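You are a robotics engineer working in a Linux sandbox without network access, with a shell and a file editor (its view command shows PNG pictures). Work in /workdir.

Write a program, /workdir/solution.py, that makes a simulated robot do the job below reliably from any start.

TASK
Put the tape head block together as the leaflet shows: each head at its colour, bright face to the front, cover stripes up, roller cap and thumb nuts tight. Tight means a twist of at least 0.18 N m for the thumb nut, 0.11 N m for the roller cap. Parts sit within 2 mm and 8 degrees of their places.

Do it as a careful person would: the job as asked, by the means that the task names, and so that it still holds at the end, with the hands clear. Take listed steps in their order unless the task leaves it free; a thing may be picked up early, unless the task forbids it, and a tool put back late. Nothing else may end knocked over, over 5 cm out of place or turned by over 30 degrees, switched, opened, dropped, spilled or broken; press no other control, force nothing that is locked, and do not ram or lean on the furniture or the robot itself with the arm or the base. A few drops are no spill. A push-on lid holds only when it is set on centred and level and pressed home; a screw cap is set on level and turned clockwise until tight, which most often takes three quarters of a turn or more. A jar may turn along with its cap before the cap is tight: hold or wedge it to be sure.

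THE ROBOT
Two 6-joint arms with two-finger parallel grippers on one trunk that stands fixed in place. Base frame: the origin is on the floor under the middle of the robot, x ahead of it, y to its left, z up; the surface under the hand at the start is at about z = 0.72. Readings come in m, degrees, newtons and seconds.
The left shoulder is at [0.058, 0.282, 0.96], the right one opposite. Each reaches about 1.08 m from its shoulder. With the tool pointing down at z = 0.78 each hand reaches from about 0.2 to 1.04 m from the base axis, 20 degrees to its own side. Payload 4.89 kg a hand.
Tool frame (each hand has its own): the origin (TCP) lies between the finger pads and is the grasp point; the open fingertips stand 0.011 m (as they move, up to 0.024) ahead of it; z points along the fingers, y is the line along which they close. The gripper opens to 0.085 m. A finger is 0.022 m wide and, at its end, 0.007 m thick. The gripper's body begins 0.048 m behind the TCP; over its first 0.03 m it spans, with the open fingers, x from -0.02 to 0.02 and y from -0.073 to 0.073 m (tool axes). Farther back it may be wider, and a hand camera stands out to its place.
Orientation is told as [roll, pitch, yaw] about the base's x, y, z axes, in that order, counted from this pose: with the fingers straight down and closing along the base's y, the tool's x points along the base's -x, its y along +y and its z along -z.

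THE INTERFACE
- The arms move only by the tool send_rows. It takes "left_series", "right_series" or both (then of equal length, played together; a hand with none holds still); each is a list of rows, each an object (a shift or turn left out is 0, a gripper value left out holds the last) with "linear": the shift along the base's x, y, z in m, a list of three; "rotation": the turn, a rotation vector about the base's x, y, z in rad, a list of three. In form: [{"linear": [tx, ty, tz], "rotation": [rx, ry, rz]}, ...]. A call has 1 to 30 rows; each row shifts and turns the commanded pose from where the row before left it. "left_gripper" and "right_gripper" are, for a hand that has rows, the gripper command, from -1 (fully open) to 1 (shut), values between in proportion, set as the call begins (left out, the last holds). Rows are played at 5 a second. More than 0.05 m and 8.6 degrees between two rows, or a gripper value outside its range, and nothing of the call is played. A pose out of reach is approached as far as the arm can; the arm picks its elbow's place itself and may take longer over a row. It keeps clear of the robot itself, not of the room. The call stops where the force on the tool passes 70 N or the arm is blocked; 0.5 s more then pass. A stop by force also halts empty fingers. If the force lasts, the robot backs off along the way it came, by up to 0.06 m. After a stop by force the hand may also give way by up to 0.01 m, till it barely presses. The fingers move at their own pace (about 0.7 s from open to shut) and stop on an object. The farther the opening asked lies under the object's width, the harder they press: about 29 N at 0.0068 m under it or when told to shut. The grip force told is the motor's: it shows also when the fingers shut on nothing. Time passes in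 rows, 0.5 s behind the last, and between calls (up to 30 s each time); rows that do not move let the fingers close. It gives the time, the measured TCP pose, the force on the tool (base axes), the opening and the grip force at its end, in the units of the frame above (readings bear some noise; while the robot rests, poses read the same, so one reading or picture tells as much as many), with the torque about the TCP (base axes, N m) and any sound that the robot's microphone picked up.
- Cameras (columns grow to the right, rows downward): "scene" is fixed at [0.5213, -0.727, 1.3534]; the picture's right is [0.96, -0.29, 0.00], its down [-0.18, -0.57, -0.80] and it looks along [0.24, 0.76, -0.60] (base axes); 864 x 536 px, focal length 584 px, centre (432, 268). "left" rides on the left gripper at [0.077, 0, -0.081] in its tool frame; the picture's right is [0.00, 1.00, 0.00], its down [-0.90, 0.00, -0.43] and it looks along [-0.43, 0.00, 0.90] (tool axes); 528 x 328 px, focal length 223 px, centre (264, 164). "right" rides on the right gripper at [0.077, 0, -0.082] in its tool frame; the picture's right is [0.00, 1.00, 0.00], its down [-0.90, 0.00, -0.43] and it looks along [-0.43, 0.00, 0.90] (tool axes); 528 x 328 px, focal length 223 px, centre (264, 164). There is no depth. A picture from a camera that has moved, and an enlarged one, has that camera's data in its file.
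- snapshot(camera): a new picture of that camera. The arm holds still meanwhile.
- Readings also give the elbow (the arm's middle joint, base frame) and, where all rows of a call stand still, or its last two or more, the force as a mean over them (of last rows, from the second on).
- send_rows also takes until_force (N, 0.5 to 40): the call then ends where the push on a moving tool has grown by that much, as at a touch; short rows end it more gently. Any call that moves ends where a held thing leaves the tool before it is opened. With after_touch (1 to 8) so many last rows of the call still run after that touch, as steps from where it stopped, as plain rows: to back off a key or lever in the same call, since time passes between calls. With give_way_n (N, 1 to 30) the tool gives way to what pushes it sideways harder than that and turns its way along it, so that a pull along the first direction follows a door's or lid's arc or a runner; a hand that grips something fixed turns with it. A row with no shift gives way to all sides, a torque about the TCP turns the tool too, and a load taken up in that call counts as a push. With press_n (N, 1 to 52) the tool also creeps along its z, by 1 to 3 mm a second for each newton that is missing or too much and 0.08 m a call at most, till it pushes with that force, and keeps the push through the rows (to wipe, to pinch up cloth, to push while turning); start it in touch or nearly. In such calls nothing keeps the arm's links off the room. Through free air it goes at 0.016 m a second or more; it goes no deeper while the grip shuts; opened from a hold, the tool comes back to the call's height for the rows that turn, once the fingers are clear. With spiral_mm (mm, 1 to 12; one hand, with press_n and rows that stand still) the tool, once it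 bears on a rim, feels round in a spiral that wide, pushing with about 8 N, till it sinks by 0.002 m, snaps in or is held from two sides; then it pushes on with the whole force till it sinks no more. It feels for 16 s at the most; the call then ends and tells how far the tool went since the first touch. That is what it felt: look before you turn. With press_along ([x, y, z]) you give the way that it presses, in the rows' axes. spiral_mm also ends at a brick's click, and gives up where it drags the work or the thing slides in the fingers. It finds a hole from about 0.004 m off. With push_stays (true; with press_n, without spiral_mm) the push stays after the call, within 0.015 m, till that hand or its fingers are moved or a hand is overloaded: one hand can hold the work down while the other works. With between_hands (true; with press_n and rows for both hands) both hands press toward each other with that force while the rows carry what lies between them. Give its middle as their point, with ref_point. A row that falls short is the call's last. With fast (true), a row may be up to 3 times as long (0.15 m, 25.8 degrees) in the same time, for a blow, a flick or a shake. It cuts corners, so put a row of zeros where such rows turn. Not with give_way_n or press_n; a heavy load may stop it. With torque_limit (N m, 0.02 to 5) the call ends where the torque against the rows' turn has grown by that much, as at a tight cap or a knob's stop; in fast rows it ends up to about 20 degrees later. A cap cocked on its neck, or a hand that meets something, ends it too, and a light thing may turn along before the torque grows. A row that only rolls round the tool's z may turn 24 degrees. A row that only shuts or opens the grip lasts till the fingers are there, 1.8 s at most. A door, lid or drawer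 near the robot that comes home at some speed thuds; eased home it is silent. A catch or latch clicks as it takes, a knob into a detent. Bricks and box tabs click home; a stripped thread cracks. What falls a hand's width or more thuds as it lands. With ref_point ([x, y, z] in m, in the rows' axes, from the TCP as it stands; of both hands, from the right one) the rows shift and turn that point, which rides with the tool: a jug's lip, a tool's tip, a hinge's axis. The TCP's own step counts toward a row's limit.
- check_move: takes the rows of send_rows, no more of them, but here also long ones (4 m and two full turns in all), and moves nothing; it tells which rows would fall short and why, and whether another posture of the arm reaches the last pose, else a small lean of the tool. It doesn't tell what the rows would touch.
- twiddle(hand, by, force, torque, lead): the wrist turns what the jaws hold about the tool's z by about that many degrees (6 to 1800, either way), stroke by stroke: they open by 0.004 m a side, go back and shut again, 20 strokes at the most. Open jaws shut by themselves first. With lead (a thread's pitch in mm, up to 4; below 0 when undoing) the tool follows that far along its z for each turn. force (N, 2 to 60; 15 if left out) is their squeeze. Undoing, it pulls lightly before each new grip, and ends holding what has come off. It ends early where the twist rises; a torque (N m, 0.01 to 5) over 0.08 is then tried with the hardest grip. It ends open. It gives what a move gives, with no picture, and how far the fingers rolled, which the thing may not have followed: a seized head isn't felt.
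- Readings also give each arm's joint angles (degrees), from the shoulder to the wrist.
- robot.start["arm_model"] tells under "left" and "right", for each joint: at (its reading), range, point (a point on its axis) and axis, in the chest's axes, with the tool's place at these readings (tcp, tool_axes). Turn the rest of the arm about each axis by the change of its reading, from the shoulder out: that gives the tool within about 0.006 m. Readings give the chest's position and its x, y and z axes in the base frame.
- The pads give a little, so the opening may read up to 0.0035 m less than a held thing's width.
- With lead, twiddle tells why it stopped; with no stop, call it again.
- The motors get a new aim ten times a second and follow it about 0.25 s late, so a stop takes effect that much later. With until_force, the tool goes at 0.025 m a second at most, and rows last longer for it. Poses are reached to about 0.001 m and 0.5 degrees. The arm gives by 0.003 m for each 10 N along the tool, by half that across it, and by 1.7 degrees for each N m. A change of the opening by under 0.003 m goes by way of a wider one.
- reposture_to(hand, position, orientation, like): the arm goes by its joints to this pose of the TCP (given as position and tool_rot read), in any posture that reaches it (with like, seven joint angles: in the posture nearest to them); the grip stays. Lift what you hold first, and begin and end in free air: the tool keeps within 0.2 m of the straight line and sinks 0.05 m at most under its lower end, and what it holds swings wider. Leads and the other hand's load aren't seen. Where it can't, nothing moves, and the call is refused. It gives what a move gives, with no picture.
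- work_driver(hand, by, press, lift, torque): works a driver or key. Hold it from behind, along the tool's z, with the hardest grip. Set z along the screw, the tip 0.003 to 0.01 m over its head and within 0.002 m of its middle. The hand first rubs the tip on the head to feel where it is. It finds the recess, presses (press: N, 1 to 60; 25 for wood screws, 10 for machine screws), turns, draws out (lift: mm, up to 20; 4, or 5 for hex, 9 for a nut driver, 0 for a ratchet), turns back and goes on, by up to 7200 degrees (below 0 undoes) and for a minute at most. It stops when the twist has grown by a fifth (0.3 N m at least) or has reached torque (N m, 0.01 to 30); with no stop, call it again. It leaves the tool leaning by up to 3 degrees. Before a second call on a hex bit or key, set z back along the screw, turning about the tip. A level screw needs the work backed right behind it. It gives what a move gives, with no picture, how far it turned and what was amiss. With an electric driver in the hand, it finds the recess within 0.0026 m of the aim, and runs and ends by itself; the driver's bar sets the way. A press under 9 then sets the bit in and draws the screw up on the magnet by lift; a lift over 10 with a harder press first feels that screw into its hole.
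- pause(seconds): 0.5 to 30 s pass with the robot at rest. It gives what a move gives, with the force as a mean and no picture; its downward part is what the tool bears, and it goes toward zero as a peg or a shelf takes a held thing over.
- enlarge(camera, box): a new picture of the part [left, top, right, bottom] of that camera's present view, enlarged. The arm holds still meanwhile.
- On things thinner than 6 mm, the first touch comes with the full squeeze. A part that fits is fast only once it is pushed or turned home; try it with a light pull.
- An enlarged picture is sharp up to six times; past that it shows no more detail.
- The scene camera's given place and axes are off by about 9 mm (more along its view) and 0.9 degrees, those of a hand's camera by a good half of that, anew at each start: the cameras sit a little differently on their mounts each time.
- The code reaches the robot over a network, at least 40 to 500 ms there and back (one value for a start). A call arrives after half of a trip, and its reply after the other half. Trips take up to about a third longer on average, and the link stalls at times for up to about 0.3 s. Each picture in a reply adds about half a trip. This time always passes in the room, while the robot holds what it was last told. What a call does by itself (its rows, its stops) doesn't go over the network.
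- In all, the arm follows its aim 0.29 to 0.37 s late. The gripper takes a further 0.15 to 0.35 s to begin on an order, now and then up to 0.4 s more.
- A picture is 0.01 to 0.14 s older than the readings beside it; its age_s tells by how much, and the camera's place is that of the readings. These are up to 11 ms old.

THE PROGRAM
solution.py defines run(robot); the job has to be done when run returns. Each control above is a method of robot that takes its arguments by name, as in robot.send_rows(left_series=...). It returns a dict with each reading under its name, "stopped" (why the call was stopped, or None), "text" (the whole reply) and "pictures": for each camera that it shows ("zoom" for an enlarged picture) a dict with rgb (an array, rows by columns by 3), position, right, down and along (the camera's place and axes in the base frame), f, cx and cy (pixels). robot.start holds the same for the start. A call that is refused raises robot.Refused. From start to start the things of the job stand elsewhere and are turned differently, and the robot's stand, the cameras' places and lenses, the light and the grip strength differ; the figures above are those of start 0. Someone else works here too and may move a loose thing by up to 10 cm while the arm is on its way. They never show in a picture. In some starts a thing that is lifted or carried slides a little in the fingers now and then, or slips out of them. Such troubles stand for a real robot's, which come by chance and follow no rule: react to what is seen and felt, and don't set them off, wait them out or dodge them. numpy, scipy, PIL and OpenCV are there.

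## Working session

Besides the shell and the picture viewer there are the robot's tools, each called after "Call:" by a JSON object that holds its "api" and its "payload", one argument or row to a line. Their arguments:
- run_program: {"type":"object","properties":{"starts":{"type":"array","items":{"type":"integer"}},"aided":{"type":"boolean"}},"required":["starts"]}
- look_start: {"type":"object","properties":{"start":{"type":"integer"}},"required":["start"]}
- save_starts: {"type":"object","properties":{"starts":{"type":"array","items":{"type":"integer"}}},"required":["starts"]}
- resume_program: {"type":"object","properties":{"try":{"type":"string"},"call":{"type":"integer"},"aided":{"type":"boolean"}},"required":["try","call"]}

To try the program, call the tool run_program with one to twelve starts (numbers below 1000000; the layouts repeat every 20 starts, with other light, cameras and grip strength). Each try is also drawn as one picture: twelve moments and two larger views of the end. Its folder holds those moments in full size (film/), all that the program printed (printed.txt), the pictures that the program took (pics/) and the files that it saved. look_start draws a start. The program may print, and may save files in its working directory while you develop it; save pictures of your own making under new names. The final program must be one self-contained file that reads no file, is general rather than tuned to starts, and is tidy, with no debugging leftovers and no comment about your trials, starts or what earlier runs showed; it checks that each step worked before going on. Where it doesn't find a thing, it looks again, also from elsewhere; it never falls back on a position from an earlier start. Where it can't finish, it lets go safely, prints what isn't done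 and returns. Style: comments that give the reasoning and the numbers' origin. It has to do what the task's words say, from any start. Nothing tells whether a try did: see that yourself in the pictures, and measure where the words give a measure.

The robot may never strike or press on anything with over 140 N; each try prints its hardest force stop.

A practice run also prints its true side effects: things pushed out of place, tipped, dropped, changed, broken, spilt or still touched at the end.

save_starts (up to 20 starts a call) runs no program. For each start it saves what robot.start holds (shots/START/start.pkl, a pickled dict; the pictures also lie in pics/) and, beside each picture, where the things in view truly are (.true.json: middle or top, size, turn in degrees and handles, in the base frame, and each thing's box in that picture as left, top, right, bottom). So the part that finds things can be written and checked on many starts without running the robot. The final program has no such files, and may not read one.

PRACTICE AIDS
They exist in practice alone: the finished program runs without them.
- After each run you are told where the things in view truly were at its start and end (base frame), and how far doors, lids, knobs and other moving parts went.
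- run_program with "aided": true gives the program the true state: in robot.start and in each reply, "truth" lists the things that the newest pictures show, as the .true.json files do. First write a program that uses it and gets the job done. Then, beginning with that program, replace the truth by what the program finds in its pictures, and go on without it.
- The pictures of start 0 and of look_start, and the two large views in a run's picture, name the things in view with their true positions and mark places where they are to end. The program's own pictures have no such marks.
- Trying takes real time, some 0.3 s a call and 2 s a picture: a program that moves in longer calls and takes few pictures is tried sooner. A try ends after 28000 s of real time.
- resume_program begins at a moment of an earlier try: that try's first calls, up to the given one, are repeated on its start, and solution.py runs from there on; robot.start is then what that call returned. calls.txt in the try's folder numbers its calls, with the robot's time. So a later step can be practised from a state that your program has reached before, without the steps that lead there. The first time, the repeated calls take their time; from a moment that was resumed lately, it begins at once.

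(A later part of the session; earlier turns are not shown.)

View /workdir/runs/006_start7/film.png

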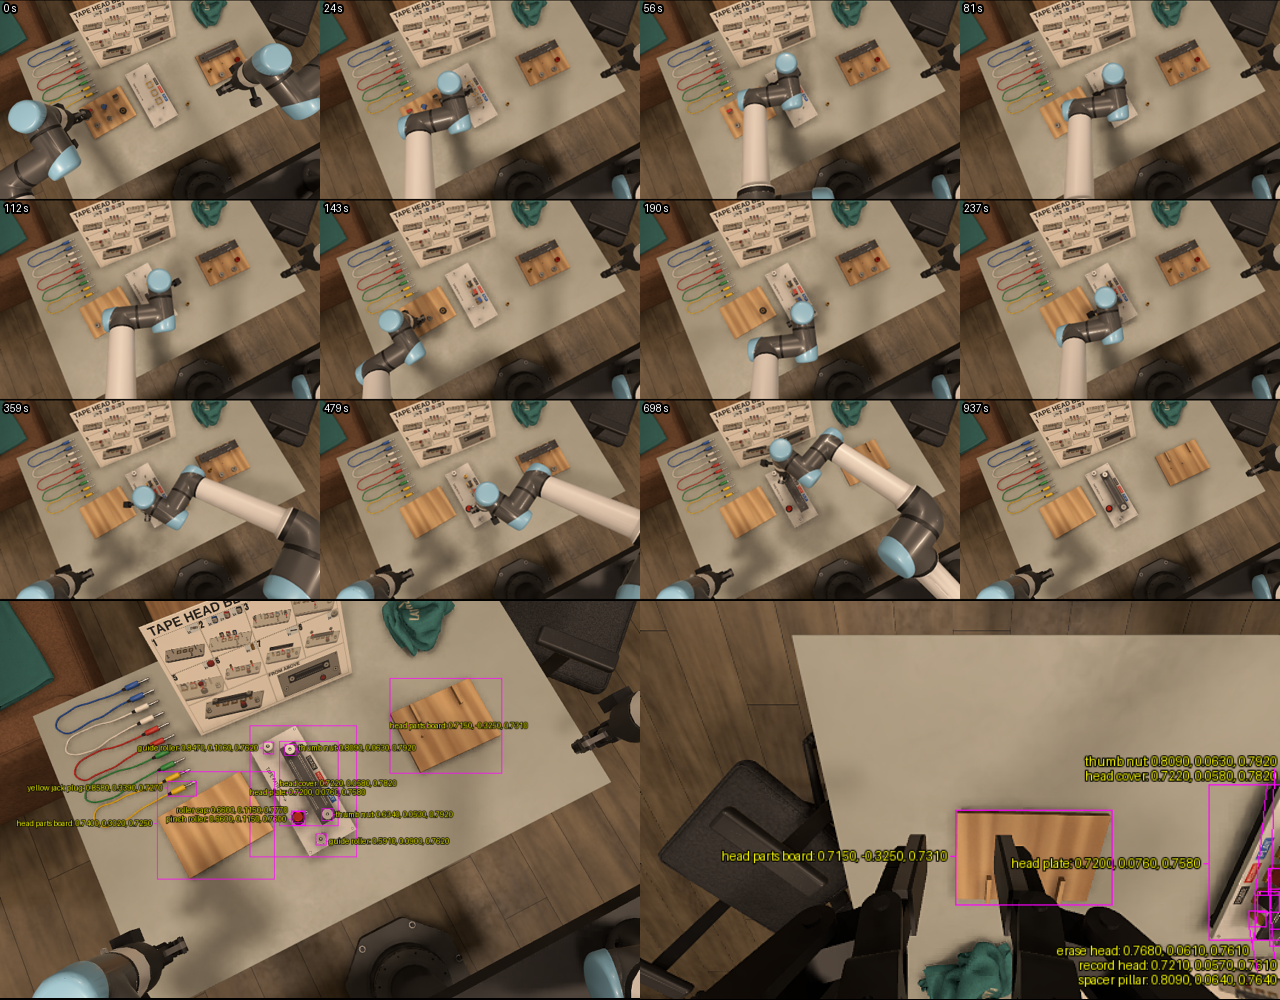

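```bash
cd /workdir && cat > dev/tr.py <<'E'
import sys,re
for l in open(sys.argv[1]):
    l=re.sub(r'\{"(left|right) joints allow[^}]*\}','',l.rstrip())
    l=re.sub(r'\["stopped in row.*?"\]','',l)
    l=l.replace("the force on the tool changed by as much as was asked; the commanded pose now lies on the row's line, as far along as the tool got",'touch')
    l=re.sub(r"'size': \[[^]]*\], ",'',l).replace("'name': ",'').replace("'centre': ",'').replace("'foot_top_z': ",'')
    print(l)
E
python dev/tr.py runs/006_start7/trace.txt | sed -n '76,500p' | grep -E "=====|press_n|twiddle|above|STOP|seat|held|gripped|thumb nut|roller cap" | cut -c1-700
```

```text
#60  L 10r [0 0 0] {'press_n': 10, 'spiral_mm': 3} -> [720.7  56.6 781.3] [-86.6, 0.3, 1.1] F [-0.77, 0.91, 6.91] M [0.0, 0.01, -0.01] w 24.1/31 t 91.4  STOP stopped in row 10 (left hand): it sank and bears again, or is held from two sides; the commanded pose is now the measured one ['the left tool went since the first touch: [-0.0015, -0.0008, 0.0003]', 'stopped in row 10 (left hand): it sank and bears again, or is held from two sides; the commanded pose is now the measured one'] 
above seat 0.3023789056520627
[{'head plate', [0.721, 0.076, 0.758], 'yaw': -177.0, 'tilt': 0, [0.72, 0.796]}, {'record head', [0.721, 0.058, 0.761], 'yaw': -177.0, 'tilt': 0, [0.748, 0.775]}] seat [721.19  57.59 748.  ]
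===== playback head {'playback head', [0.768, 0.306, 0.743], 'yaw': 142.0, 'tilt': 0, [0.73, 0.757]}
gripped [768.87 306.64 730.   142.06] 0.9354838709677419 [ 0.49  0.01 34.6 ]
held [675.65  56.76 759.   183.38] 0.9193548387096774 [ 0.53 -0.2  34.6 ] rise [-0.32  1.44 -1.66  1.23]
goal [673.99  57.43 792.45  93.44   0.     0.  ] seat z 782.6002032235937
#82  L 1r [  0.   0. -12.] {'until_force': 4} -> [674.6  57.8 787.8] [93.5, 0.1, -0.4] F [2.4, -0.4, 0.9] M [-0.03, -0.04, 0.0] w 24.1/31 t 121.8  STOP stopped in row 1 (left hand): touch  
above seat 5.199796776406288
#84  L 10r [0 0 0] {'press_n': 10, 'spiral_mm': 3} -> [676.6  57.6 782.6] [93.2, 0.2, 0.5] F [0.83, 0.44, 6.88] M [0.0, 0.03, -0.01] w 24.1/31 t 128.7  STOP stopped in row 10 (left hand): it sank and bears again, or is held from two sides; the commanded pose is now the measured one ['the left tool went since the first touch: [0.0014, -0.0001, 0.0002]', 'stopped in row 10 (left hand): it sank and bears again, or is held from two sides; the commanded pose is now the measured one'] 
above seat -0.00020322359375768428
[{'head plate', [0.721, 0.076, 0.758], 'yaw': -177.0, 'tilt': 0, [0.72, 0.796]}, {'playback head', [0.676, 0.055, 0.761], 'yaw': -176.0, 'tilt': 0, [0.748, 0.775]}] seat [674.34  56.98 748.  ]
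===== guide roller {'guide roller', [0.7, 0.369, 0.741], 'yaw': -86.0, 'tilt': 0, [0.73, 0.752]}
gripped [700.03 368.55 730.     0.  ] 0.8214285714285714 [-0.64  0.06 28.1 ]
held [847.92 106.97 782.09   3.4 ] 0.8571428571428571 [-0.78  0.13 28.1 ] rise [-0.52 -0.03  0.62  0.  ]
goal [846.49 105.77 809.61   3.44   0.     0.  ] seat z 779.1041007612408
#108  L 1r [  0.    0.  -32.5] {'until_force': 4} -> [846.7 106.  779.1] [3.0, -0.3, -0.2] F [-0.1, -0.7, 1.0] M [-0.01, 0.0, 0.03] w 20.6/31 t 162.0  STOP stopped in row 1 (left hand): touch  
above seat -0.004100761240806605
#110  L 5r [0 0 0] {'press_n': 10} -> [846.6 105.9 779.1] [3.0, -0.6, -0.2] F [0.17, -0.71, 8.64] M [0.01, -0.01, 0.0] w 20.6/31 t 163.9    
above seat -0.004100761240806605
[{'head plate', [0.721, 0.076, 0.758], 'yaw': -177.0, 'tilt': 0, [0.72, 0.796]}, {'guide roller', [0.847, 0.106, 0.762], 'yaw': -83.0, 'tilt': 0, [0.751, 0.773]}, {'guide roller', [0.705, 0.304, 0.741], 'yaw': -86.0, 'tilt': 0, [0.73, 0.752]}] seat [847.21 105.94 751.  ]
===== guide roller {'guide roller', [0.705, 0.304, 0.741], 'yaw': -86.0, 'tilt': 0, [0.73, 0.752]}
gripped [704.61 305.04 730.     0.  ] 0.9107142857142857 [ 0.04  0.14 28.  ]
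held [588.69  89.1  780.8    3.3 ] 0.875 [-0.26  0.13 28.  ] rise [-1.42 -0.08  1.67  0.  ]
goal [589.98  88.7  809.61   3.44   0.     0.  ] seat z 779.0047957943341
#133  L 1r [  0.    0.  -32.4] {'until_force': 4} -> [590.   89.4 803.2] [3.6, 0.0, 0.3] F [1.1, 0.7, 0.6] M [-0.01, -0.02, -0.01] w 20.9/31 t 193.9  STOP stopped in row 1 (left hand): touch  
above seat 24.19520420566596
#135  L 10r [0 0 0] {'press_n': 10, 'spiral_mm': 3} -> [591.4  90.7 778.9] [3.5, 0.2, 0.3] F [0.65, 1.39, 4.23] M [-0.01, 0.02, -0.01] w 20.9/30 t 197.8  STOP stopped in row 10 (left hand): it sank and bears again, or is held from two sides; the commanded pose is now the measured one ['the left tool went since the first touch: [0.0005, 0.0007, -0.0226]', 'stopped in row 10 (left hand): it sank and bears again, or is held from two sides; the commanded pose is now the measured one'] 
above seat -0.10479579433399522
[{'head plate', [0.721, 0.076, 0.758], 'yaw': -177.0, 'tilt': 0, [0.72, 0.796]}, {'guide roller', [0.847, 0.106, 0.762], 'yaw': -83.0, 'tilt': 0, [0.751, 0.773]}, {'guide roller', [0.591, 0.091, 0.762], 'yaw': -82.0, 'tilt': 0, [0.751, 0.773]}] seat [590.27  89.   751.  ]
===== pinch roller {'pinch roller', [0.71, 0.231, 0.739], 'yaw': -86.0, 'tilt': 0, [0.73, 0.748]}
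gripped [710.5  232.49 730.     0.  ] 0.9264705882352942 [ 0.04  0.15 26.7 ]
held [660.88 114.8  783.3  -86.5 ] 0.9411764705882353 [ 0.59  0.21 26.7 ] rise [ 0.01 -0.13 -0.16  0.  ]
goal [660.13 114.84 809.87 -86.56   0.     0.  ] seat z 777.6977817769829
#159  L 1r [  0.    0.  -33.7] {'until_force': 4} -> [659.8 115.2 794.1] [-86.4, 0.0, 0.0] F [0.4, 0.3, -0.1] M [-0.02, -0.02, 0.02] w 31.9/31 t 230.1  STOP stopped in row 1 (left hand): touch  
above seat 16.402218223017144
#161  L 10r [0 0 0] {'press_n': 10, 'spiral_mm': 3} -> [660.6 115.2 777.7] [-86.4, 0.1, -0.2] F [-0.28, 0.69, 6.0] M [0.01, -0.04, 0.0] w 31.9/30 t 237.4  STOP stopped in row 10 (left hand): it sank and bears again, or is held from two sides; the commanded pose is now the measured one ['the left tool went since the first touch: [0.0009, -0.0002, 0.0]', 'stopped in row 10 (left hand): it sank and bears again, or is held from two sides; the commanded pose is now the measured one'] 
above seat 0.0022182230170528783
[{'head plate', [0.721, 0.076, 0.758], 'yaw': -177.0, 'tilt': 0, [0.72, 0.796]}, {'pinch roller', [0.661, 0.116, 0.76], 'yaw': -171.0, 'tilt': 0, [0.751, 0.769]}] seat [660.31 115.45 751.  ]
===== roller cap {'roller cap', [0.693, -0.393, 0.737], 'yaw': -94.0, 'tilt': 0, [0.73, 0.744]}
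gripped [ 693.06 -391.94  730.      0.  ] 0.8846153846153846 [ 1.09 -0.14 28.69]
held [661.49 118.23 783.31 -86.7 ] 0.9230769230769231 [ 1.28 -0.14 28.69] rise [-0.09  1.82  2.    0.  ]
goal [660.57 114.29 811.33 -86.64   0.     0.  ] seat z 797.6886985024545
#198  R 1r [  0.    0.  -16.1] {'until_force': 4} -> [661.  116.1 805.2] [-86.8, -0.2, 0.2] F [0.2, -0.9, 0.9] M [-0.05, -0.03, 0.0] w 25.6/31 t 293.7  STOP stopped in row 1 (right hand): touch  
above seat 7.51130149754556
#200  R 5r [0 0 0] {'press_n': 6} -> [660.9 115.9 804.8] [-86.8, -0.2, 0.2] F [-1.39, -1.49, 5.17] M [-0.04, 0.08, 0.02] w 25.6/31 t 295.6    
above seat 7.111301497545469
#201 twiddle R  {'by': 1080, 'force': 15, 'torque': 0.154, 'lead': 1.0} -> [660.3 115.4 803.4] [-116.2, -1.1, 0.4] F [-0.14, 0.06, -0.04] M [0.02, 0.0, 0.02] w 38.0/0 t 358.7   ['fingers rolled: 930.0', 'strokes: 6'] {'fingers rolled': 930.0, 'strokes': 6}
above seat 5.711301497545492 [32.5, 53.5, 0.0, 61.5, 114.3, 91.0, 148.6]
[{'roller cap', [0.66, 0.116, 0.778], 'yaw': -46.0, 'tilt': 0, [0.771, 0.785]}]
#203 twiddle R  {'by': 1080, 'force': 15, 'torque': 0.154, 'lead': 1.0} -> [660.3 116.4 802.1] [-52.7, -0.8, -1.2] F [-0.1, -0.09, -0.02] M [-0.01, 0.0, 0.01] w 38.0/0 t 409.4  STOP the twist at the wrist rose to the torque asked for ['fingers rolled: 485.0', 'strokes: 5', 'stopped: the twist at the wrist rose to the torque asked for'] {'fingers rolled': 485.0, 'strokes': 5}
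above seat 4.411301497545537 [32.5, 53.9, 0.0, 60.9, 113.7, 90.9, 85.2]
[{'roller cap', [0.66, 0.116, 0.777], 'yaw': 138.0, 'tilt': 0, [0.77, 0.784]}]
#205 twiddle R  {'by': 1080, 'force': 15, 'torque': 0.154, 'lead': 1.0} -> [660.1 116.7 802.1] [-56.2, -0.8, -1.2] F [0.04, 0.03, 0.17] M [0.02, -0.03, 0.0] w 38.0/0 t 422.2  STOP the twist at the wrist rose to the torque asked for ['fingers rolled: 1.0', 'strokes: 2', 'stopped: the twist at the wrist rose to the torque asked for'] {'fingers rolled': 1.0, 'strokes': 2}
above seat 4.411301497545537 [32.5, 53.9, 0.0, 60.9, 113.6, 90.8, 88.7]
[{'roller cap', [0.66, 0.116, 0.777], 'yaw': 136.0, 'tilt': 0, [0.77, 0.784]}]
[{'head plate', [0.721, 0.076, 0.758], 'yaw': -177.0, 'tilt': 0, [0.72, 0.796]}, {'roller cap', [0.66, 0.116, 0.777], 'yaw': 136.0, 'tilt': 0, [0.77, 0.784]}] seat [660.46 115.52 769.  ]
===== spacer pillar {'spacer pillar', [0.602, -0.063, 0.736], 'yaw': 60.0, 'tilt': 0, [0.72, 0.752]}
gripped [601.93 -63.27 720.     0.  ] 0.9423076923076923 [ 0.18  0.23 39.2 ]
held [807.92  63.16 798.7    3.3 ] 0.8846153846153846 [-0.28 -0.29 39.2 ] rise [ 0.87  0.07 -1.02  0.  ]
goal [809.54  63.61 839.8    3.36   0.     0.  ] seat z 787.1988993785262
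above seat 0.0011006214738245035
#231  R 5r [0 0 0] {'press_n': 10} -> [809.3  63.6 787.1] [3.6, 0.1, 0.1] F [-2.55, -1.25, 8.86] M [-0.12, 0.08, 0.01] w 16.1/31 t 455.0    
above seat -0.09889937852619823
[{'head plate', [0.721, 0.076, 0.758], 'yaw': -177.0, 'tilt': 0, [0.72, 0.796]}, {'spacer pillar', [0.809, 0.064, 0.764], 'yaw': 63.0, 'tilt': 0, [0.748, 0.78]}, {'spacer pillar', [0.702, -0.24, 0.746], 'yaw': -99.0, 'tilt': 0, [0.73, 0.762]}] seat [809.76  63.47 748.  ]
===== spacer pillar {'spacer pillar', [0.702, -0.24, 0.746], 'yaw': -99.0, 'tilt': 0, [0.73, 0.762]}
gripped [ 701.91 -238.81  730.      0.  ] 0.9423076923076923 [-0.53  0.09 39.8 ]
held [631.36  53.11 798.9    3.2 ] 0.8269230769230769 [ 0.89  0.36 39.8 ] rise [ 1.64  0.2  -1.93  0.  ]
goal [633.49  51.27 839.8    3.36   0.     0.  ] seat z 787.8025011680021
#254  R 2r [  0.    0.  -55.2] {'until_force': 4} -> [633.5  52.5 835.4] [3.8, 0.0, 0.2] F [-1.2, 1.8, -1.4] M [0.04, 0.05, 0.03] w 15.7/31 t 485.3  STOP stopped in row 1 (right hand): touch  
above seat 47.59749883199788
#256  R 10r [0 0 0] {'press_n': 10, 'spiral_mm': 3} -> [633.8  52.3 789.4] [3.8, 0.8, -0.1] F [-0.4, 1.25, 5.28] M [0.18, 0.11, -0.01] w 15.7/30 t 507.2   ['the right tool went since the first touch: [0.0004, -0.0003, -0.0004]'] 
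above seat 1.597498831997882
[{'head plate', [0.72, 0.076, 0.758], 'yaw': -177.0, 'tilt': 0, [0.72, 0.796]}, {'spacer pillar', [0.809, 0.064, 0.764], 'yaw': 64.0, 'tilt': 0, [0.748, 0.78]}, {'spacer pillar', [0.634, 0.052, 0.764], 'yaw': -100.0, 'tilt': 0, [0.748, 0.78]}] seat [632.65  51.58 748.  ]
===== head cover {'head cover', [0.771, -0.326, 0.744], 'yaw': -91.0, 'tilt': 0, [0.742, 0.747]}
gripped [ 771.16 -325.81  742.     88.94] 0.6153846153846154 [-0.19  0.22 18.4 ]
held [720.95  57.61 801.8    3.09] 0.6307692307692307 [-0.13  0.2  18.4 ] rise [ 0.06 -0.02  0.27  0.03]
goal [721.76  58.11 818.77   3.62   0.     0.  ] seat z 798.4005676917557
#274  R 1r [  0.    0.  -21.4] {'until_force': 4} -> [722.   58.2 798.5] [3.3, -0.1, -0.1] F [0.9, 1.0, -0.5] M [0.0, -0.09, -0.03] w 42.0/31 t 533.0  STOP stopped in row 1 (right hand): touch  
above seat 0.09943230824433158
#276  R 5r [0 0 0] {'press_n': 10} -> [722.   58.2 798.5] [3.3, 0.0, -0.1] F [-2.18, -1.18, 7.44] M [-0.04, -0.2, -0.01] w 42.0/31 t 534.9    
above seat 0.09943230824433158
[{'head plate', [0.72, 0.076, 0.758], 'yaw': -177.0, 'tilt': 0, [0.72, 0.796]}, {'head cover', [0.722, 0.058, 0.782], 'yaw': -177.0, 'tilt': 0, [0.78, 0.785]}] seat [721.91  58.32 780.  ]
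===== thumb nut {'thumb nut', [0.658, -0.284, 0.737], 'yaw': -91.0, 'tilt': 0, [0.73, 0.744]}
gripped [ 658.17 -283.41  730.      0.  ] 0.8727272727272727 [-0.57  0.39 27.  ]
held [809.76  62.42 802.     4.  ] 0.8181818181818182 [ 0.28 -0.06 27.  ] rise [ 0.61  0.03 -0.73  0.  ]
goal [810.    63.44 827.33   3.36   0.     0.  ] seat z 810.9994154613285
#300  R 1r [  0.    0.  -17.8] {'until_force': 4} -> [809.8  63.6 821.7] [3.0, 0.1, -0.2] F [0.0, -0.2, 0.9] M [0.04, -0.06, -0.01] w 25.7/30 t 567.2  STOP stopped in row 1 (right hand): touch  
above seat 10.700584538671478
#302  R 5r [0 0 0] {'press_n': 6} -> [809.7  63.4 818. ] [3.0, 0.1, -0.2] F [-1.65, -0.85, 3.54] M [-0.04, 0.06, 0.02] w 25.7/31 t 569.1    
above seat 7.000584538671546
#303 twiddle R  {'by': 1080, 'force': 15, 'torque': 0.252, 'lead': 1.0} -> [809.4  63.  815.7] [-126.6, 0.5, -0.6] F [-0.02, 0.26, -0.49] M [0.0, -0.01, -0.03] w 38.4/0 t 634.4   ['fingers rolled: 1030.0', 'strokes: 7'] {'fingers rolled': 1030.0, 'strokes': 7}
above seat 4.700584538671478 [23.9, 67.8, 0.0, 31.5, 99.5, 89.2, 150.6]
[{'thumb nut', [0.809, 0.063, 0.795], 'yaw': -36.0, 'tilt': 0, [0.788, 0.802]}]
#305 twiddle R  {'by': 1080, 'force': 15, 'torque': 0.252, 'lead': 1.0} -> [809.3  63.5 813. ] [-127.1, 0.8, 0.1] F [0.05, -0.01, -0.43] M [0.03, 0.02, -0.02] w 38.4/0 t 698.1   ['fingers rolled: 900.0', 'strokes: 6'] {'fingers rolled': 900.0, 'strokes': 6}
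above seat 2.0005845386715464 [24.1, 67.5, 0.0, 32.7, 100.9, 89.8, 151.2]
[{'thumb nut', [0.809, 0.063, 0.793], 'yaw': 143.0, 'tilt': 0, [0.786, 0.8]}]
#307 twiddle R  {'by': 1080, 'force': 15, 'torque': 0.252, 'lead': 1.0} -> [809.8  63.  812.3] [10.6, -1.0, 0.7] F [0.1, 0.0, 0.05] M [-0.02, 0.01, 0.03] w 39.0/0 t 734.4  STOP the twist at the wrist rose to the torque asked for ['fingers rolled: 253.0', 'strokes: 4', 'stopped: the twist at the wrist rose to the torque asked for'] {'fingers rolled': 253.0, 'strokes': 4}
above seat 1.3005845386716146 [24.0, 67.1, 0.0, 33.7, 101.9, 89.6, 13.5]
[{'thumb nut', [0.809, 0.063, 0.792], 'yaw': -124.0, 'tilt': 0, [0.785, 0.799]}]
[{'head plate', [0.72, 0.076, 0.758], 'yaw': -177.0, 'tilt': 0, [0.72, 0.796]}, {'thumb nut', [0.809, 0.063, 0.792], 'yaw': -124.0, 'tilt': 0, [0.785, 0.799]}] seat [809.76  63.47 784.  ]
===== thumb nut {'thumb nut', [0.656, -0.354, 0.737], 'yaw': -91.0, 'tilt': 0, [0.73, 0.744]}
gripped [ 656.57 -353.37  730.      0.  ] 0.9090909090909091 [-0.17  0.28 27.  ]
held [631.78  51.57 800.2    3.5 ] 0.9272727272727272 [ 0.47  0.15 27.  ] rise [ 1.53  0.03 -1.79  0.  ]
goal [633.64  52.04 827.33   3.36   0.     0.  ] seat z 811.0026293332758
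#328  R 1r [  0.    0.  -18.2] {'until_force': 4} -> [633.5  52.4 817.8] [3.8, -0.1, -0.1] F [-0.4, -0.4, 0.6] M [0.0, -0.06, -0.01] w 25.6/31 t 761.5  STOP stopped in row 1 (right hand): touch  
above seat 6.797370666724191
#330  R 5r [0 0 0] {'press_n': 6} -> [633.5  52.4 817.8] [3.8, -0.1, -0.1] F [-1.3, -0.84, 5.35] M [-0.05, 0.04, -0.02] w 25.6/31 t 763.5    
above seat 6.797370666724191
#331 twiddle R  {'by': 1080, 'force': 15, 'torque': 0.252, 'lead': 1.0} -> [633.6  52.4 816.1] [-125.9, -0.5, -0.2] F [0.07, 0.14, -0.02] M [-0.03, 0.02, 0.01] w 38.2/0 t 829.0   ['fingers rolled: 1030.0', 'strokes: 7'] {'fingers rolled': 1030.0, 'strokes': 7}
above seat 5.0973706667242595 [29.1, 44.6, 0.0, 76.7, 120.8, 90.0, 155.0]
[{'thumb nut', [0.809, 0.063, 0.792], 'yaw': -124.0, 'tilt': 0, [0.785, 0.799]}, {'thumb nut', [0.634, 0.053, 0.795], 'yaw': -37.0, 'tilt': 0, [0.788, 0.802]}]
#333 twiddle R  {'by': 1080, 'force': 15, 'torque': 0.252, 'lead': 1.0} -> [634.3  52.7 814.6] [-125.6, -0.4, -0.6] F [-0.03, 0.02, -0.11] M [0.02, 0.01, 0.02] w 38.2/0 t 893.2   ['fingers rolled: 900.0', 'strokes: 6'] {'fingers rolled': 900.0, 'strokes': 6}
above seat 3.5973706667242595 [29.0, 44.8, 0.0, 76.6, 120.7, 89.6, 154.6]
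[{'thumb nut', [0.809, 0.063, 0.792], 'yaw': -124.0, 'tilt': 0, [0.785, 0.799]}, {'thumb nut', [0.634, 0.052, 0.793], 'yaw': 142.0, 'tilt': 0, [0.786, 0.8]}]
#335 twiddle R  {'by': 1080, 'force': 15, 'torque': 0.252, 'lead': 1.0} -> [633.6  52.5 813.5] [23.1, 0.8, 0.2] F [-0.06, 0.06, 0.06] M [0.03, -0.02, -0.02] w 38.6/0 t 929.8  STOP the twist at the wrist rose to the torque asked for ['fingers rolled: 253.0', 'strokes: 4', 'stopped: the twist at the wrist rose to the torque asked for'] {'fingers rolled': 253.0, 'strokes': 4}
above seat 2.497370666724237 [29.0, 44.9, 0.0, 76.5, 120.6, 89.8, 6.0]
[{'thumb nut', [0.809, 0.063, 0.792], 'yaw': -124.0, 'tilt': 0, [0.785, 0.799]}, {'thumb nut', [0.634, 0.053, 0.792], 'yaw': -111.0, 'tilt': 0, [0.785, 0.799]}]
[{'head plate', [0.72, 0.076, 0.758], 'yaw': -177.0, 'tilt': 0, [0.72, 0.796]}, {'thumb nut', [0.809, 0.063, 0.792], 'yaw': -124.0, 'tilt': 0, [0.785, 0.799]}, {'thumb nut', [0.634, 0.053, 0.792], 'yaw': -111.0, 'tilt': 0, [0.785, 0.799]}] seat [633.12  52.11 784.  ]
```

```bash
cd /workdir && python dev/tr.py runs/006_start11/trace.txt | sed -n '7,60p' | cut -c1-420 | grep -v PIC; python dev/tr.py runs/006_start6/trace.txt | grep -E "=====|press_n|twiddle|above|STOP|head plate|CAL|^plate" | cut -c1-250 | head -70
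```

```text
#7  L 13r [ 180. -430.   30.]  -> [ 700.    -1.  1028.6] [0.0, 0.0, 0.0] F [0.21, -0.87, 0.34] M [-0.01, -0.02, 0.01] w 85.1/0 t 14.8    
#9  L 7r [  49.3 -155.1 -124.9]  -> [ 738.9 -122.9  929.1] [0.0, 8.1, -0.1] F [-0.8, -0.1, 0.9] M [0.0, 0.02, 0.01] w 85.1/0 t 19.5  cpu 1.9  ['left hand out of reach, approached as far as the arm can: row 5 (row 5: joint 3 at its end (1 is at the shoulder); short by 0.042 m and 2.0 degrees)'] {'left hand out of reach, approached as far as the arm can': 'row 5 (row 5: joint 3 at its end (1 is at the shoulder); short 
#11  L 6r [-37.2   0.  -57.2]  -> [ 702.4 -123.   871. ] [0.1, -18.8, -0.3] F [0.31, 0.26, 0.18] M [-0.01, -0.02, 0.0] w 85.1/0 t 22.6    
#13  L 13r [101.9 -15.2  -9.8]  -> [ 782.5 -134.7  863.7] [63.7, -5.4, -0.5] F [-0.4, 0.2, -0.3] M [-0.04, -0.01, -0.03] w 85.1/0 t 26.1   ['left hand out of reach, approached as far as the arm can: row 9 (row 9: joint 3 at its end (1 is at the shoulder); short by 0.003 m and 2.0 degrees)'] {'left hand out of reach, approached as far as the arm can': 'row 9 (row 9: joint 3 at its end (1 is at the shoulder); short by 
#15  L 12r [-63.1 115.2   0. ]  -> [718.5 -20.  863. ] [-16.2, -6.0, -0.5] F [-0.29, 0.24, 0.27] M [-0.01, 0.03, 0.02] w 85.1/0 t 30.5    
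#17  L 14r [ 64.9 -95.1   0. ]  -> [ 783.3 -114.6  863.4] [-106.3, -5.6, -0.4] F [0.24, -0.27, 0.26] M [-0.02, 0.01, -0.03] w 85.1/0 t 35.0    
CAL [ 759.22 -125.59  748.    181.76] 0.9177777777777778 [-2.77  2.46  4.56 -0.28  0.02  0.39  0.26]
===== erase head {'erase head', [0.817, 0.196, 0.743], 'yaw': -92.0, 'tilt': 0, [0.73, 0.757]}
#19  L 15r [  1.3 346.2   1.9] {'left_gripper': 0.106} -> [783.7 232.7 864.8] [-18.2, -5.8, -0.5] F [0.03, 0.66, -0.19] M [0.02, -0.01, 0.0] w 38.7/0 t 39.9    
seen [(array([817.83, 195.62, 730.  , 267.79]), 0.9516129032258065), (array([798.72, 207.66, 730.  , 242.34]), 0.3387096774193548)] true [([0.817, 0.196, 0.743], -92.0)]
#21  L 3r [  0.8  -0.4 -55.8]  -> [785.3 230.6 809.5] [-18.3, -5.8, -0.5] F [-0.3, -0.5, -0.5] M [0.02, 0.0, -0.01] w 38.7/0 t 42.9  cpu 0.7   
#22  L 6r [ 32.5 -35.  -25.3]  -> [817.4 196.1 784.7] [-2.6, 0.2, -1.6] F [-0.1, -0.33, -0.01] M [0.0, -0.01, -0.02] w 38.7/0 t 45.3    
#23  L 4r [ 0.4 -0.5 -0.5]  -> [819.1 195.7 785. ] [-2.2, 0.5, -0.1] F [0.1, 0.22, -0.01] M [-0.02, 0.01, 0.01] w 38.7/0 t 47.2    
#24  L 4r [-1.3 -0.1 -0.8]  -> [817.5 195.  783.8] [-2.2, -0.2, 0.4] F [0.03, -0.06, -0.06] M [0.02, 0.04, 0.02] w 38.7/0 t 49.1    
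#25  L 4r [0.3 0.6 0.4]  -> [817.9 195.4 783.7] [-2.2, 0.0, -0.3] F [0.04, -0.02, 0.17] M [-0.02, -0.02, 0.0] w 38.7/0 t 51.0    
#26  L 1r [  0.    0.  -20.3] {'until_force': 6} -> [818.4 196.7 763.5] [-2.2, 0.0, -0.3] F [-0.4, 0.1, -0.4] M [-0.02, 0.04, 0.01] w 38.7/0 t 53.0    
#27  L 1r [0 0 0] {'left_gripper': 1.0} -> [818.4 196.7 763.8] [-2.2, 0.0, -0.4] F [-0.3, -0.35, 0.09] M [-0.02, 0.0, 0.0] w 24.1/25 t 54.7    
#28  L 2r [0 0 0]  -> [818.4 196.7 763.8] [-2.2, 0.0, -0.4] F [0.03, -0.35, 0.38] M [-0.05, -0.06, 0.0] w 24.1/25 t 56.1    
gripped [817.8  196.31 730.   267.83] 0.9838709677419355 [ 0.59 -0.18 33.8 ]
#30  L 3r [ 0.   0.  86.2]  -> [818.2 196.2 850.7] [-2.2, 0.0, -0.3] F [0.0, 0.4, 0.4] M [0.01, 0.03, -0.01] w 24.1/25 t 58.4    
#31  L 14r [ -44.1 -302.9   26.1]  -> [ 774.5 -106.2  875.5] [-104.6, -5.8, -0.6] F [-0.7, -0.8, -0.8] M [-0.01, 0.01, -0.02] w 24.1/25 t 62.3    
#32  L 4r [ -0.    0.  -57.6]  -> [ 774.8 -107.4  817.4] [-104.5, -5.8, -0.5] F [0.18, -0.45, -0.73] M [0.0, 0.02, 0.0] w 24.1/25 t 64.1    
held [ 774.96 -106.58  783.72  165.46] 0.6774193548387096 [ 4.23  0.25 33.42] rise [-0.54 -1.99 -0.67 -0.04]
plate (array([ 759.13, -125.42,  748.  ,  181.74]), 0.28)
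#35  L 6r [ 30.8 -35.6 -25. ]  -> [ 793.6 -137.1  802.4] [-92.0, -1.2, -1.1] F [-0.8, -0.2, -0.3] M [0.04, -0.02, 0.0] w 24.1/26 t 67.2   ['left hand out of reach, approached as far as the arm can: row 3 (row 3: joint 3 at its end (1 is at the shoulder); short by 0.013 m and 4.0 degrees)'] {'left hand out of reach, approached as far as the arm can': 'row 3 (row 3: joint 3 at its end (1 is at the shoulder); short by 0
#36  L 4r [ 12.   -5.9 -10. ]  -> [ 794.1 -138.   801.7] [-91.5, -1.3, -1.0] F [-0.1, 0.2, 0.1] M [-0.01, -0.03, 0.02] w 24.1/25 t 68.6   ['left hand out of reach, approached as far as the arm can: row 1 (row 1: joint 3 at its end (1 is at the shoulder); short by 0.012 m and 3.0 degrees)'] {'left hand out of reach, approached as far as the arm can': 'row 1 (row 1: joint 3 at its end (1 is at the shoulder); short by 0
#37  L 4r [11.5 -5.  -9.3]  -> [ 794.6 -138.9  801.5] [-91.0, -1.0, -0.6] F [-0.1, -0.1, -0.5] M [0.01, 0.01, -0.03] w 24.1/25 t 69.9   ['left hand out of reach, approached as far as the arm can: row 1 (row 1: joint 3 at its end (1 is at the shoulder); short by 0.012 m and 3.0 degrees)'] {'left hand out of reach, approached as far as the arm can': 'row 1 (row 1: joint 3 at its end (1 is at the shoulder); short by 0.0
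#38  L 4r [11.  -4.1 -9.1]  -> [ 794.6 -138.9  801.3] [-90.6, -1.1, -0.6] F [-0.4, -0.1, -0.7] M [-0.01, -0.01, -0.01] w 24.1/24 t 71.3   ['left hand out of reach, approached as far as the arm can: row 1 (row 1: joint 3 at its end (1 is at the shoulder); short by 0.01 m and 3.0 degrees)'] {'left hand out of reach, approached as far as the arm can': 'row 1 (row 1: joint 3 at its end (1 is at the shoulder); short by 0.
goal [ 805.58 -142.99  792.45  -88.24    0.      0.  ] seat z 781.4208016601272
#39  L 1r [  0.    0.  -21.9] {'until_force': 4} -> [ 793.7 -138.9  788.1] [-90.6, -1.1, -0.6] F [1.2, -0.5, 1.4] M [0.01, 0.02, -0.01] w 24.1/25 t 73.2  STOP stopped in row 1 (left hand): touch  
above seat 6.679198339872869
#41  L 10r [0 0 0] {'press_n': 10, 'spiral_mm': 3} -> [ 796.7 -138.4  787.9] [-91.2, -1.0, -0.3] F [-0.17, 0.14, 7.52] M [0.1, -0.01, 0.01] w 24.1/25 t 91.6   ['left hand out of reach, approached as far as the arm can: row 10 (row 10: joint 3 at its end (1 is at the shoulder); short by 0.0 m and 0.0 degrees)', 'the left tool went since the first touch: [0.0027, 0.001, -0.0001]'] {'left hand out of reach, approached a
above seat 6.479198339872937
#42  L 1r [0 0 0] {'left_gripper': 0.294} -> [ 796.7 -138.4  787.9] [-91.3, -1.0, -0.3] F [-0.03, -0.09, 0.25] M [-0.01, 0.01, -0.01] w 30.1/0 t 93.7    
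#43  L 3r [ 0.   0.  72.1]  -> [ 795.6 -138.   819. ] [-90.8, -1.5, -0.3] F [-0.1, -0.2, -0.5] M [-0.02, 0.02, -0.02] w 30.1/0 t 95.3   ['left hand out of reach, approached as far as the arm can: row 2 (row 2: joint 3 at its end (1 is at the shoulder); short by 0.036 m and 0.0 degrees)'] {'left hand out of reach, approached as far as the arm can': 'row 2 (row 2: joint 3 at its end (1 is at the shoulder); short by 0.0
[{'head plate', [0.759, -0.126, 0.758], 'yaw': -178.0, 'tilt': 0, [0.72, 0.796]}, {'erase head', [0.797, -0.138, 0.767], 'yaw': 179.0, 'tilt': 0, [0.754, 0.781]}] seat [ 805.75 -142.17  748.  ]
===== record head {'record head', [0.823, 0.336, 0.743], 'yaw': -92.0, 'tilt': 0, [0.73, 0.757]}
#45  L 15r [ 27.4 474.   21. ] {'left_gripper': 0.106} -> [ 794.5 -136.6  838.6] [-90.8, -1.6, -0.1] F [0.1, 0.6, 0.2] M [-0.03, 0.01, -0.02] w 37.8/0 t 98.0   ['left hand out of reach, approached as far as the arm can: row 1 (row 1: joint 3 at its end (1 is at the shoulder); short by 0.011 m and 0.0 degrees)'] {'left hand out of reach, approached as far as the arm can': 'row 1 (row 1: joint 3 at its end (1 is at the
seen [] true [([0.823, 0.336, 0.743], -92.0)]
Traceback (most recent call last):
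  File "solution.py", line 590, in run
CAL [727.01  40.45 748.   172.86] 0.9588888888888889 [-0.65 -3.54  4.1   0.04  0.2   0.03 -0.27]
===== erase head {'erase head', [0.754, 0.203, 0.743], 'yaw': -54.0, 'tilt': 0, [0.73, 0.757]}
#30  L 4r [  0.   -0.  -57.6]  -> [770.6  19.8 793.4] [-97.0, 0.2, 0.0] F [0.44, 0.09, -0.12] M [-0.01, 0.02, 0.0] w 0.3/33 t 48.2  STOP stopped in row 4 (left hand): the held thing left the tool; the commanded pose is now the measured one ['stopped 
plate (array([727.3 ,  40.83, 748.  , 172.9 ]), 0.5533333333333333)
above seat -1.800133019429154
#39  L 5r [0 0 0] {'press_n': 10} -> [772.2  16.6 771.7] [-97.0, 0.1, 0.0] F [-2.01, 1.26, 7.17] M [0.0, 0.07, 0.01] w 0.3/31 t 57.2    
above seat -9.0001330194292
[{'head plate', [0.729, 0.04, 0.758], 'yaw': 173.0, 'tilt': 0, [0.72, 0.796]}, {'erase head', [0.72, -0.013, 0.761], 'yaw': 165.0, 'tilt': 180, [0.748, 0.775]}] seat [770.42  16.87 748.  ]
===== record head {'record head', [0.755, 0.339, 0.743], 'yaw': -118.0, 'tilt': 0, [0.73, 0.757]}
plate (array([726.54,  39.85, 748.  , 172.93]), 0.4066666666666667)
#63  L 1r [  0.    0.  -13.2] {'until_force': 4} -> [723.9  20.7 787.8] [-97.5, 0.1, -0.4] F [-0.1, -0.7, 0.2] M [-0.02, 0.01, 0.01] w 24.0/41 t 88.4  STOP stopped in row 1 (left hand): touch  
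above seat 6.198264191685553
#65  L 10r [0 0 0] {'press_n': 10, 'spiral_mm': 3} -> [726.2  21.2 782. ] [-97.4, -0.1, 0.2] F [-0.72, 0.04, 6.81] M [-0.02, -0.03, 0.02] w 24.0/41 t 92.8  STOP stopped in row 10 (left hand): it sank and bears again, or is held from two sides; the co
above seat 0.39826419168559823
[{'head plate', [0.729, 0.04, 0.758], 'yaw': 173.0, 'tilt': 0, [0.72, 0.796]}, {'record head', [0.727, 0.023, 0.761], 'yaw': 173.0, 'tilt': 0, [0.748, 0.775]}] seat [724.    21.98 748.  ]
===== playback head {'playback head', [0.771, 0.287, 0.743], 'yaw': -94.0, 'tilt': 0, [0.73, 0.757]}
plate (array([726.6 ,  40.69, 748.  , 172.18]), 0.42)
#89  L 1r [  0.   0. -13.] {'until_force': 4} -> [678.7  30.5 787.4] [-97.2, -0.1, 0.0] F [0.5, -0.1, 0.4] M [0.03, 0.02, 0.01] w 23.9/41 t 124.4  STOP stopped in row 1 (left hand): touch  
above seat 6.005960789355754
#91  L 10r [0 0 0] {'press_n': 10, 'spiral_mm': 3} -> [680.7  28.4 781.6] [-97.1, -0.1, 0.0] F [-0.25, 0.49, 6.74] M [-0.01, 0.0, 0.03] w 23.9/41 t 129.5  STOP stopped in row 10 (left hand): it sank and bears again, or is held from two sides; the com
above seat 0.20596078935568585
[{'head plate', [0.729, 0.04, 0.758], 'yaw': 173.0, 'tilt': 0, [0.72, 0.796]}, {'playback head', [0.681, 0.028, 0.761], 'yaw': 173.0, 'tilt': 0, [0.748, 0.775]}] seat [677.83  29.98 748.  ]
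===== guide roller {'guide roller', [0.7, 0.362, 0.741], 'yaw': -94.0, 'tilt': 0, [0.73, 0.752]}
plate (array([726.2 ,  40.43, 748.  , 172.96]), 0.26666666666666666)
#115  L 1r [  0.    0.  -31.3] {'until_force': 4} -> [858.   46.5 787.9] [-7.2, 0.0, 0.2] F [1.1, -0.2, -0.8] M [0.01, -0.05, 0.02] w 20.7/40 t 160.8  STOP stopped in row 1 (left hand): touch  
above seat 7.200457295300566
#117  L 10r [0 0 0] {'press_n': 10, 'spiral_mm': 3} -> [858.8  46.3 780.8] [-7.2, 0.1, 0.2] F [1.16, -0.17, 6.88] M [0.04, 0.03, -0.01] w 20.7/40 t 166.1  STOP stopped in row 10 (left hand): it sank and bears again, or is held from two sides; the com
above seat 0.10045729530054359
[{'head plate', [0.729, 0.04, 0.758], 'yaw': 173.0, 'tilt': 0, [0.72, 0.796]}, {'guide roller', [0.859, 0.046, 0.762], 'yaw': -101.0, 'tilt': 0, [0.751, 0.773]}, {'guide roller', [0.696, 0.297, 0.741], 'yaw': -94.0, 'tilt': 0, [0.73, 0.752]}] seat [8
===== guide roller {'guide roller', [0.696, 0.297, 0.741], 'yaw': -94.0, 'tilt': 0, [0.73, 0.752]}
plate (array([728.7 ,  39.64, 748.  , 172.75]), 0.19333333333333333)
#139  L 1r [  0.    0.  -32.5] {'until_force': 4} -> [603.4  77.1 802.5] [-7.1, -0.1, 0.3] F [-0.2, -0.1, 0.0] M [0.01, -0.07, -0.03] w 20.8/41 t 192.6  STOP stopped in row 1 (left hand): touch  
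above seat 23.39556689914741
#141  L 10r [0 0 0] {'press_n': 10, 'spiral_mm': 3} -> [605.8  77.3 779.1] [-7.2, 0.6, 0.1] F [2.31, -0.71, 4.84] M [0.01, 0.06, -0.01] w 20.8/41 t 201.8  STOP stopped in row 10 (left hand): it sank and bears again, or is held from two sides; the com
above seat -0.004433100852565985
[{'head plate', [0.729, 0.04, 0.758], 'yaw': 173.0, 'tilt': 0, [0.72, 0.796]}, {'guide roller', [0.859, 0.046, 0.762], 'yaw': -101.0, 'tilt': 0, [0.751, 0.773]}, {'guide roller', [0.605, 0.077, 0.762], 'yaw': -101.0, 'tilt': 0, [0.751, 0.773]}] seat 
===== pinch roller {'pinch roller', [0.691, 0.224, 0.739], 'yaw': -94.0, 'tilt': 0, [0.73, 0.748]}
plate (array([727.39,  40.22, 748.  , 172.99]), 0.58)
#162  L 1r [  0.    0.  -33.9] {'until_force': 4} -> [674.8  91.4 802.9] [82.8, 0.1, 0.0] F [0.3, -0.3, -0.3] M [-0.02, 0.04, 0.04] w 31.9/41 t 227.9  STOP stopped in row 1 (left hand): touch  
above seat 24.90612351417269
#164  L 10r [0 0 0] {'press_n': 10, 'spiral_mm': 3} -> [676.   90.8 778. ] [82.8, -0.1, -0.1] F [0.62, 0.41, 4.32] M [0.04, 0.01, 0.04] w 31.9/41 t 232.2  STOP stopped in row 10 (left hand): it sank and bears again, or is held from two sides; the com
above seat 0.00612351417271384
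[{'head plate', [0.729, 0.04, 0.758], 'yaw': 173.0, 'tilt': 0, [0.72, 0.796]}, {'pinch roller', [0.676, 0.09, 0.76], 'yaw': -11.0, 'tilt': 0, [0.751, 0.769]}] seat [674.77  90.02 751.  ]
CAL [728.88  39.93 748.   173.09] 0.7555555555555555 [-0.87  2.25 -5.47 -0.2  -0.51  0.15 -0.14]
===== roller cap {'roller cap', [0.733, -0.38, 0.737], 'yaw': -90.0, 'tilt': 0, [0.73, 0.744]}
plate (array([729.15,  39.8 , 748.  , 173.07]), 0.5933333333333334)
#201  R 1r [  0.    0.  -16.1] {'until_force': 4} -> [676.3  90.6 801.7] [83.0, -0.4, 0.0] F [1.6, -1.5, -2.9] M [-0.05, -0.05, 0.01] w 25.8/41 t 285.7  STOP stopped in row 1 (right hand): touch  
above seat 4.700674671523643
#203  R 5r [0 0 0] {'press_n': 6} -> [676.2  91.  801.7] [83.0, -0.5, 0.0] F [-0.69, -1.39, 4.99] M [-0.02, 0.03, 0.01] w 25.8/41 t 287.5    
above seat 4.700674671523643
#204 twiddle R  {'by': 1080, 'force': 15, 'torque': 0.154, 'lead': 1.0} -> [676.1  89.6 800.3] [-97.6, 0.1, 0.4] F [-0.06, 0.2, -0.01] M [0.02, 0.01, 0.03] w 38.4/0 t 354.2   ['fingers rolled: 1080.0', 'strokes: 7'] {'fingers rolled': 1080.0, 'stroke
above seat 3.300674671523666 [30.0, 52.5, 0.0, 64.4, 117.3, 90.2, 127.6]
#206 twiddle R  {'by': 1080, 'force': 15, 'torque': 0.154, 'lead': 1.0} -> [676.5  89.6 799.1] [-50.4, -0.2, 0.0] F [-0.18, 0.21, 0.05] M [0.01, 0.0, 0.03] w 38.4/0 t 391.4  STOP the twist at the wrist rose to the torque asked for ['fingers rolled: 3
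above seat 2.100674671523734 [30.0, 52.8, 0.0, 64.0, 116.8, 90.2, 80.4]
#208 twiddle R  {'by': 1080, 'force': 15, 'torque': 0.154, 'lead': 1.0} -> [676.5  89.6 799.2] [-52.0, -0.3, 0.0] F [0.01, -0.01, 0.14] M [0.02, 0.0, 0.01] w 38.4/0 t 403.6  STOP the twist at the wrist rose to the torque asked for ['fingers rolled: 1
above seat 2.200674671523757 [30.0, 52.8, 0.0, 63.9, 116.7, 90.3, 82.0]
[{'head plate', [0.729, 0.04, 0.758], 'yaw': 173.0, 'tilt': 0, [0.72, 0.796]}, {'roller cap', [0.676, 0.09, 0.777], 'yaw': -19.0, 'tilt': 0, [0.77, 0.784]}] seat [676.44  89.3  769.  ]
===== spacer pillar {'spacer pillar', [0.629, -0.1, 0.736], 'yaw': 61.0, 'tilt': 0, [0.72, 0.752]}
#221  R 1r [  0.    0.  -21.4] {'until_force': 6} -> [ 630.1 -100.7  780.6] [-0.8, 0.6, -6.0] F [-7.3, 9.1, 9.0] M [-0.08, -0.04, -0.15] w 32.5/0 t 423.2  STOP stopped in row 1 (right hand): touch  
plate (array([728.89,  39.96, 748.  , 173.17]), 0.04666666666666667)
above seat -2.314093867683823
#236  R 5r [0 0 0] {'press_n': 10} -> [813.5   1.6 784.6] [-7.1, 0.1, -0.2] F [0.44, -0.24, 0.48] M [0.0, -0.02, -0.05] w 24.8/29 t 444.4    
above seat -22.314093867683937
[{'head plate', [0.705, -0.058, 0.758], 'yaw': -147.0, 'tilt': 0, [0.72, 0.796]}, {'spacer pillar', [0.645, -0.431, 0.736], 'yaw': -60.0, 'tilt': 0, [0.72, 0.752]}] seat [814.08  11.47 748.  ]
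===== spacer pillar {'spacer pillar', [0.645, -0.431, 0.736], 'yaw': -60.0, 'tilt': 0, [0.72, 0.752]}
plate (array([729.51,  40.21, 748.  , 172.47]), 0.11333333333333333)
above seat -0.9965850807784591
#257  R 5r [0 0 0] {'press_n': 10} -> [638.3  30.5 765.6] [-7.0, -0.2, -0.2] F [0.06, 0.08, -0.57] M [0.02, -0.02, 0.01] w 16.0/41 t 471.5    
above seat -21.89658508077855
[{'head plate', [0.705, -0.058, 0.758], 'yaw': -147.0, 'tilt': 0, [0.72, 0.796]}, {'spacer pillar', [0.66, -0.173, 0.736], 'yaw': 78.0, 'tilt': 0, [0.72, 0.752]}, {'spacer pillar', [0.639, 0.03, 0.736], 'yaw': -67.0, 'tilt': 0, [0.72, 0.752]}] seat [
```

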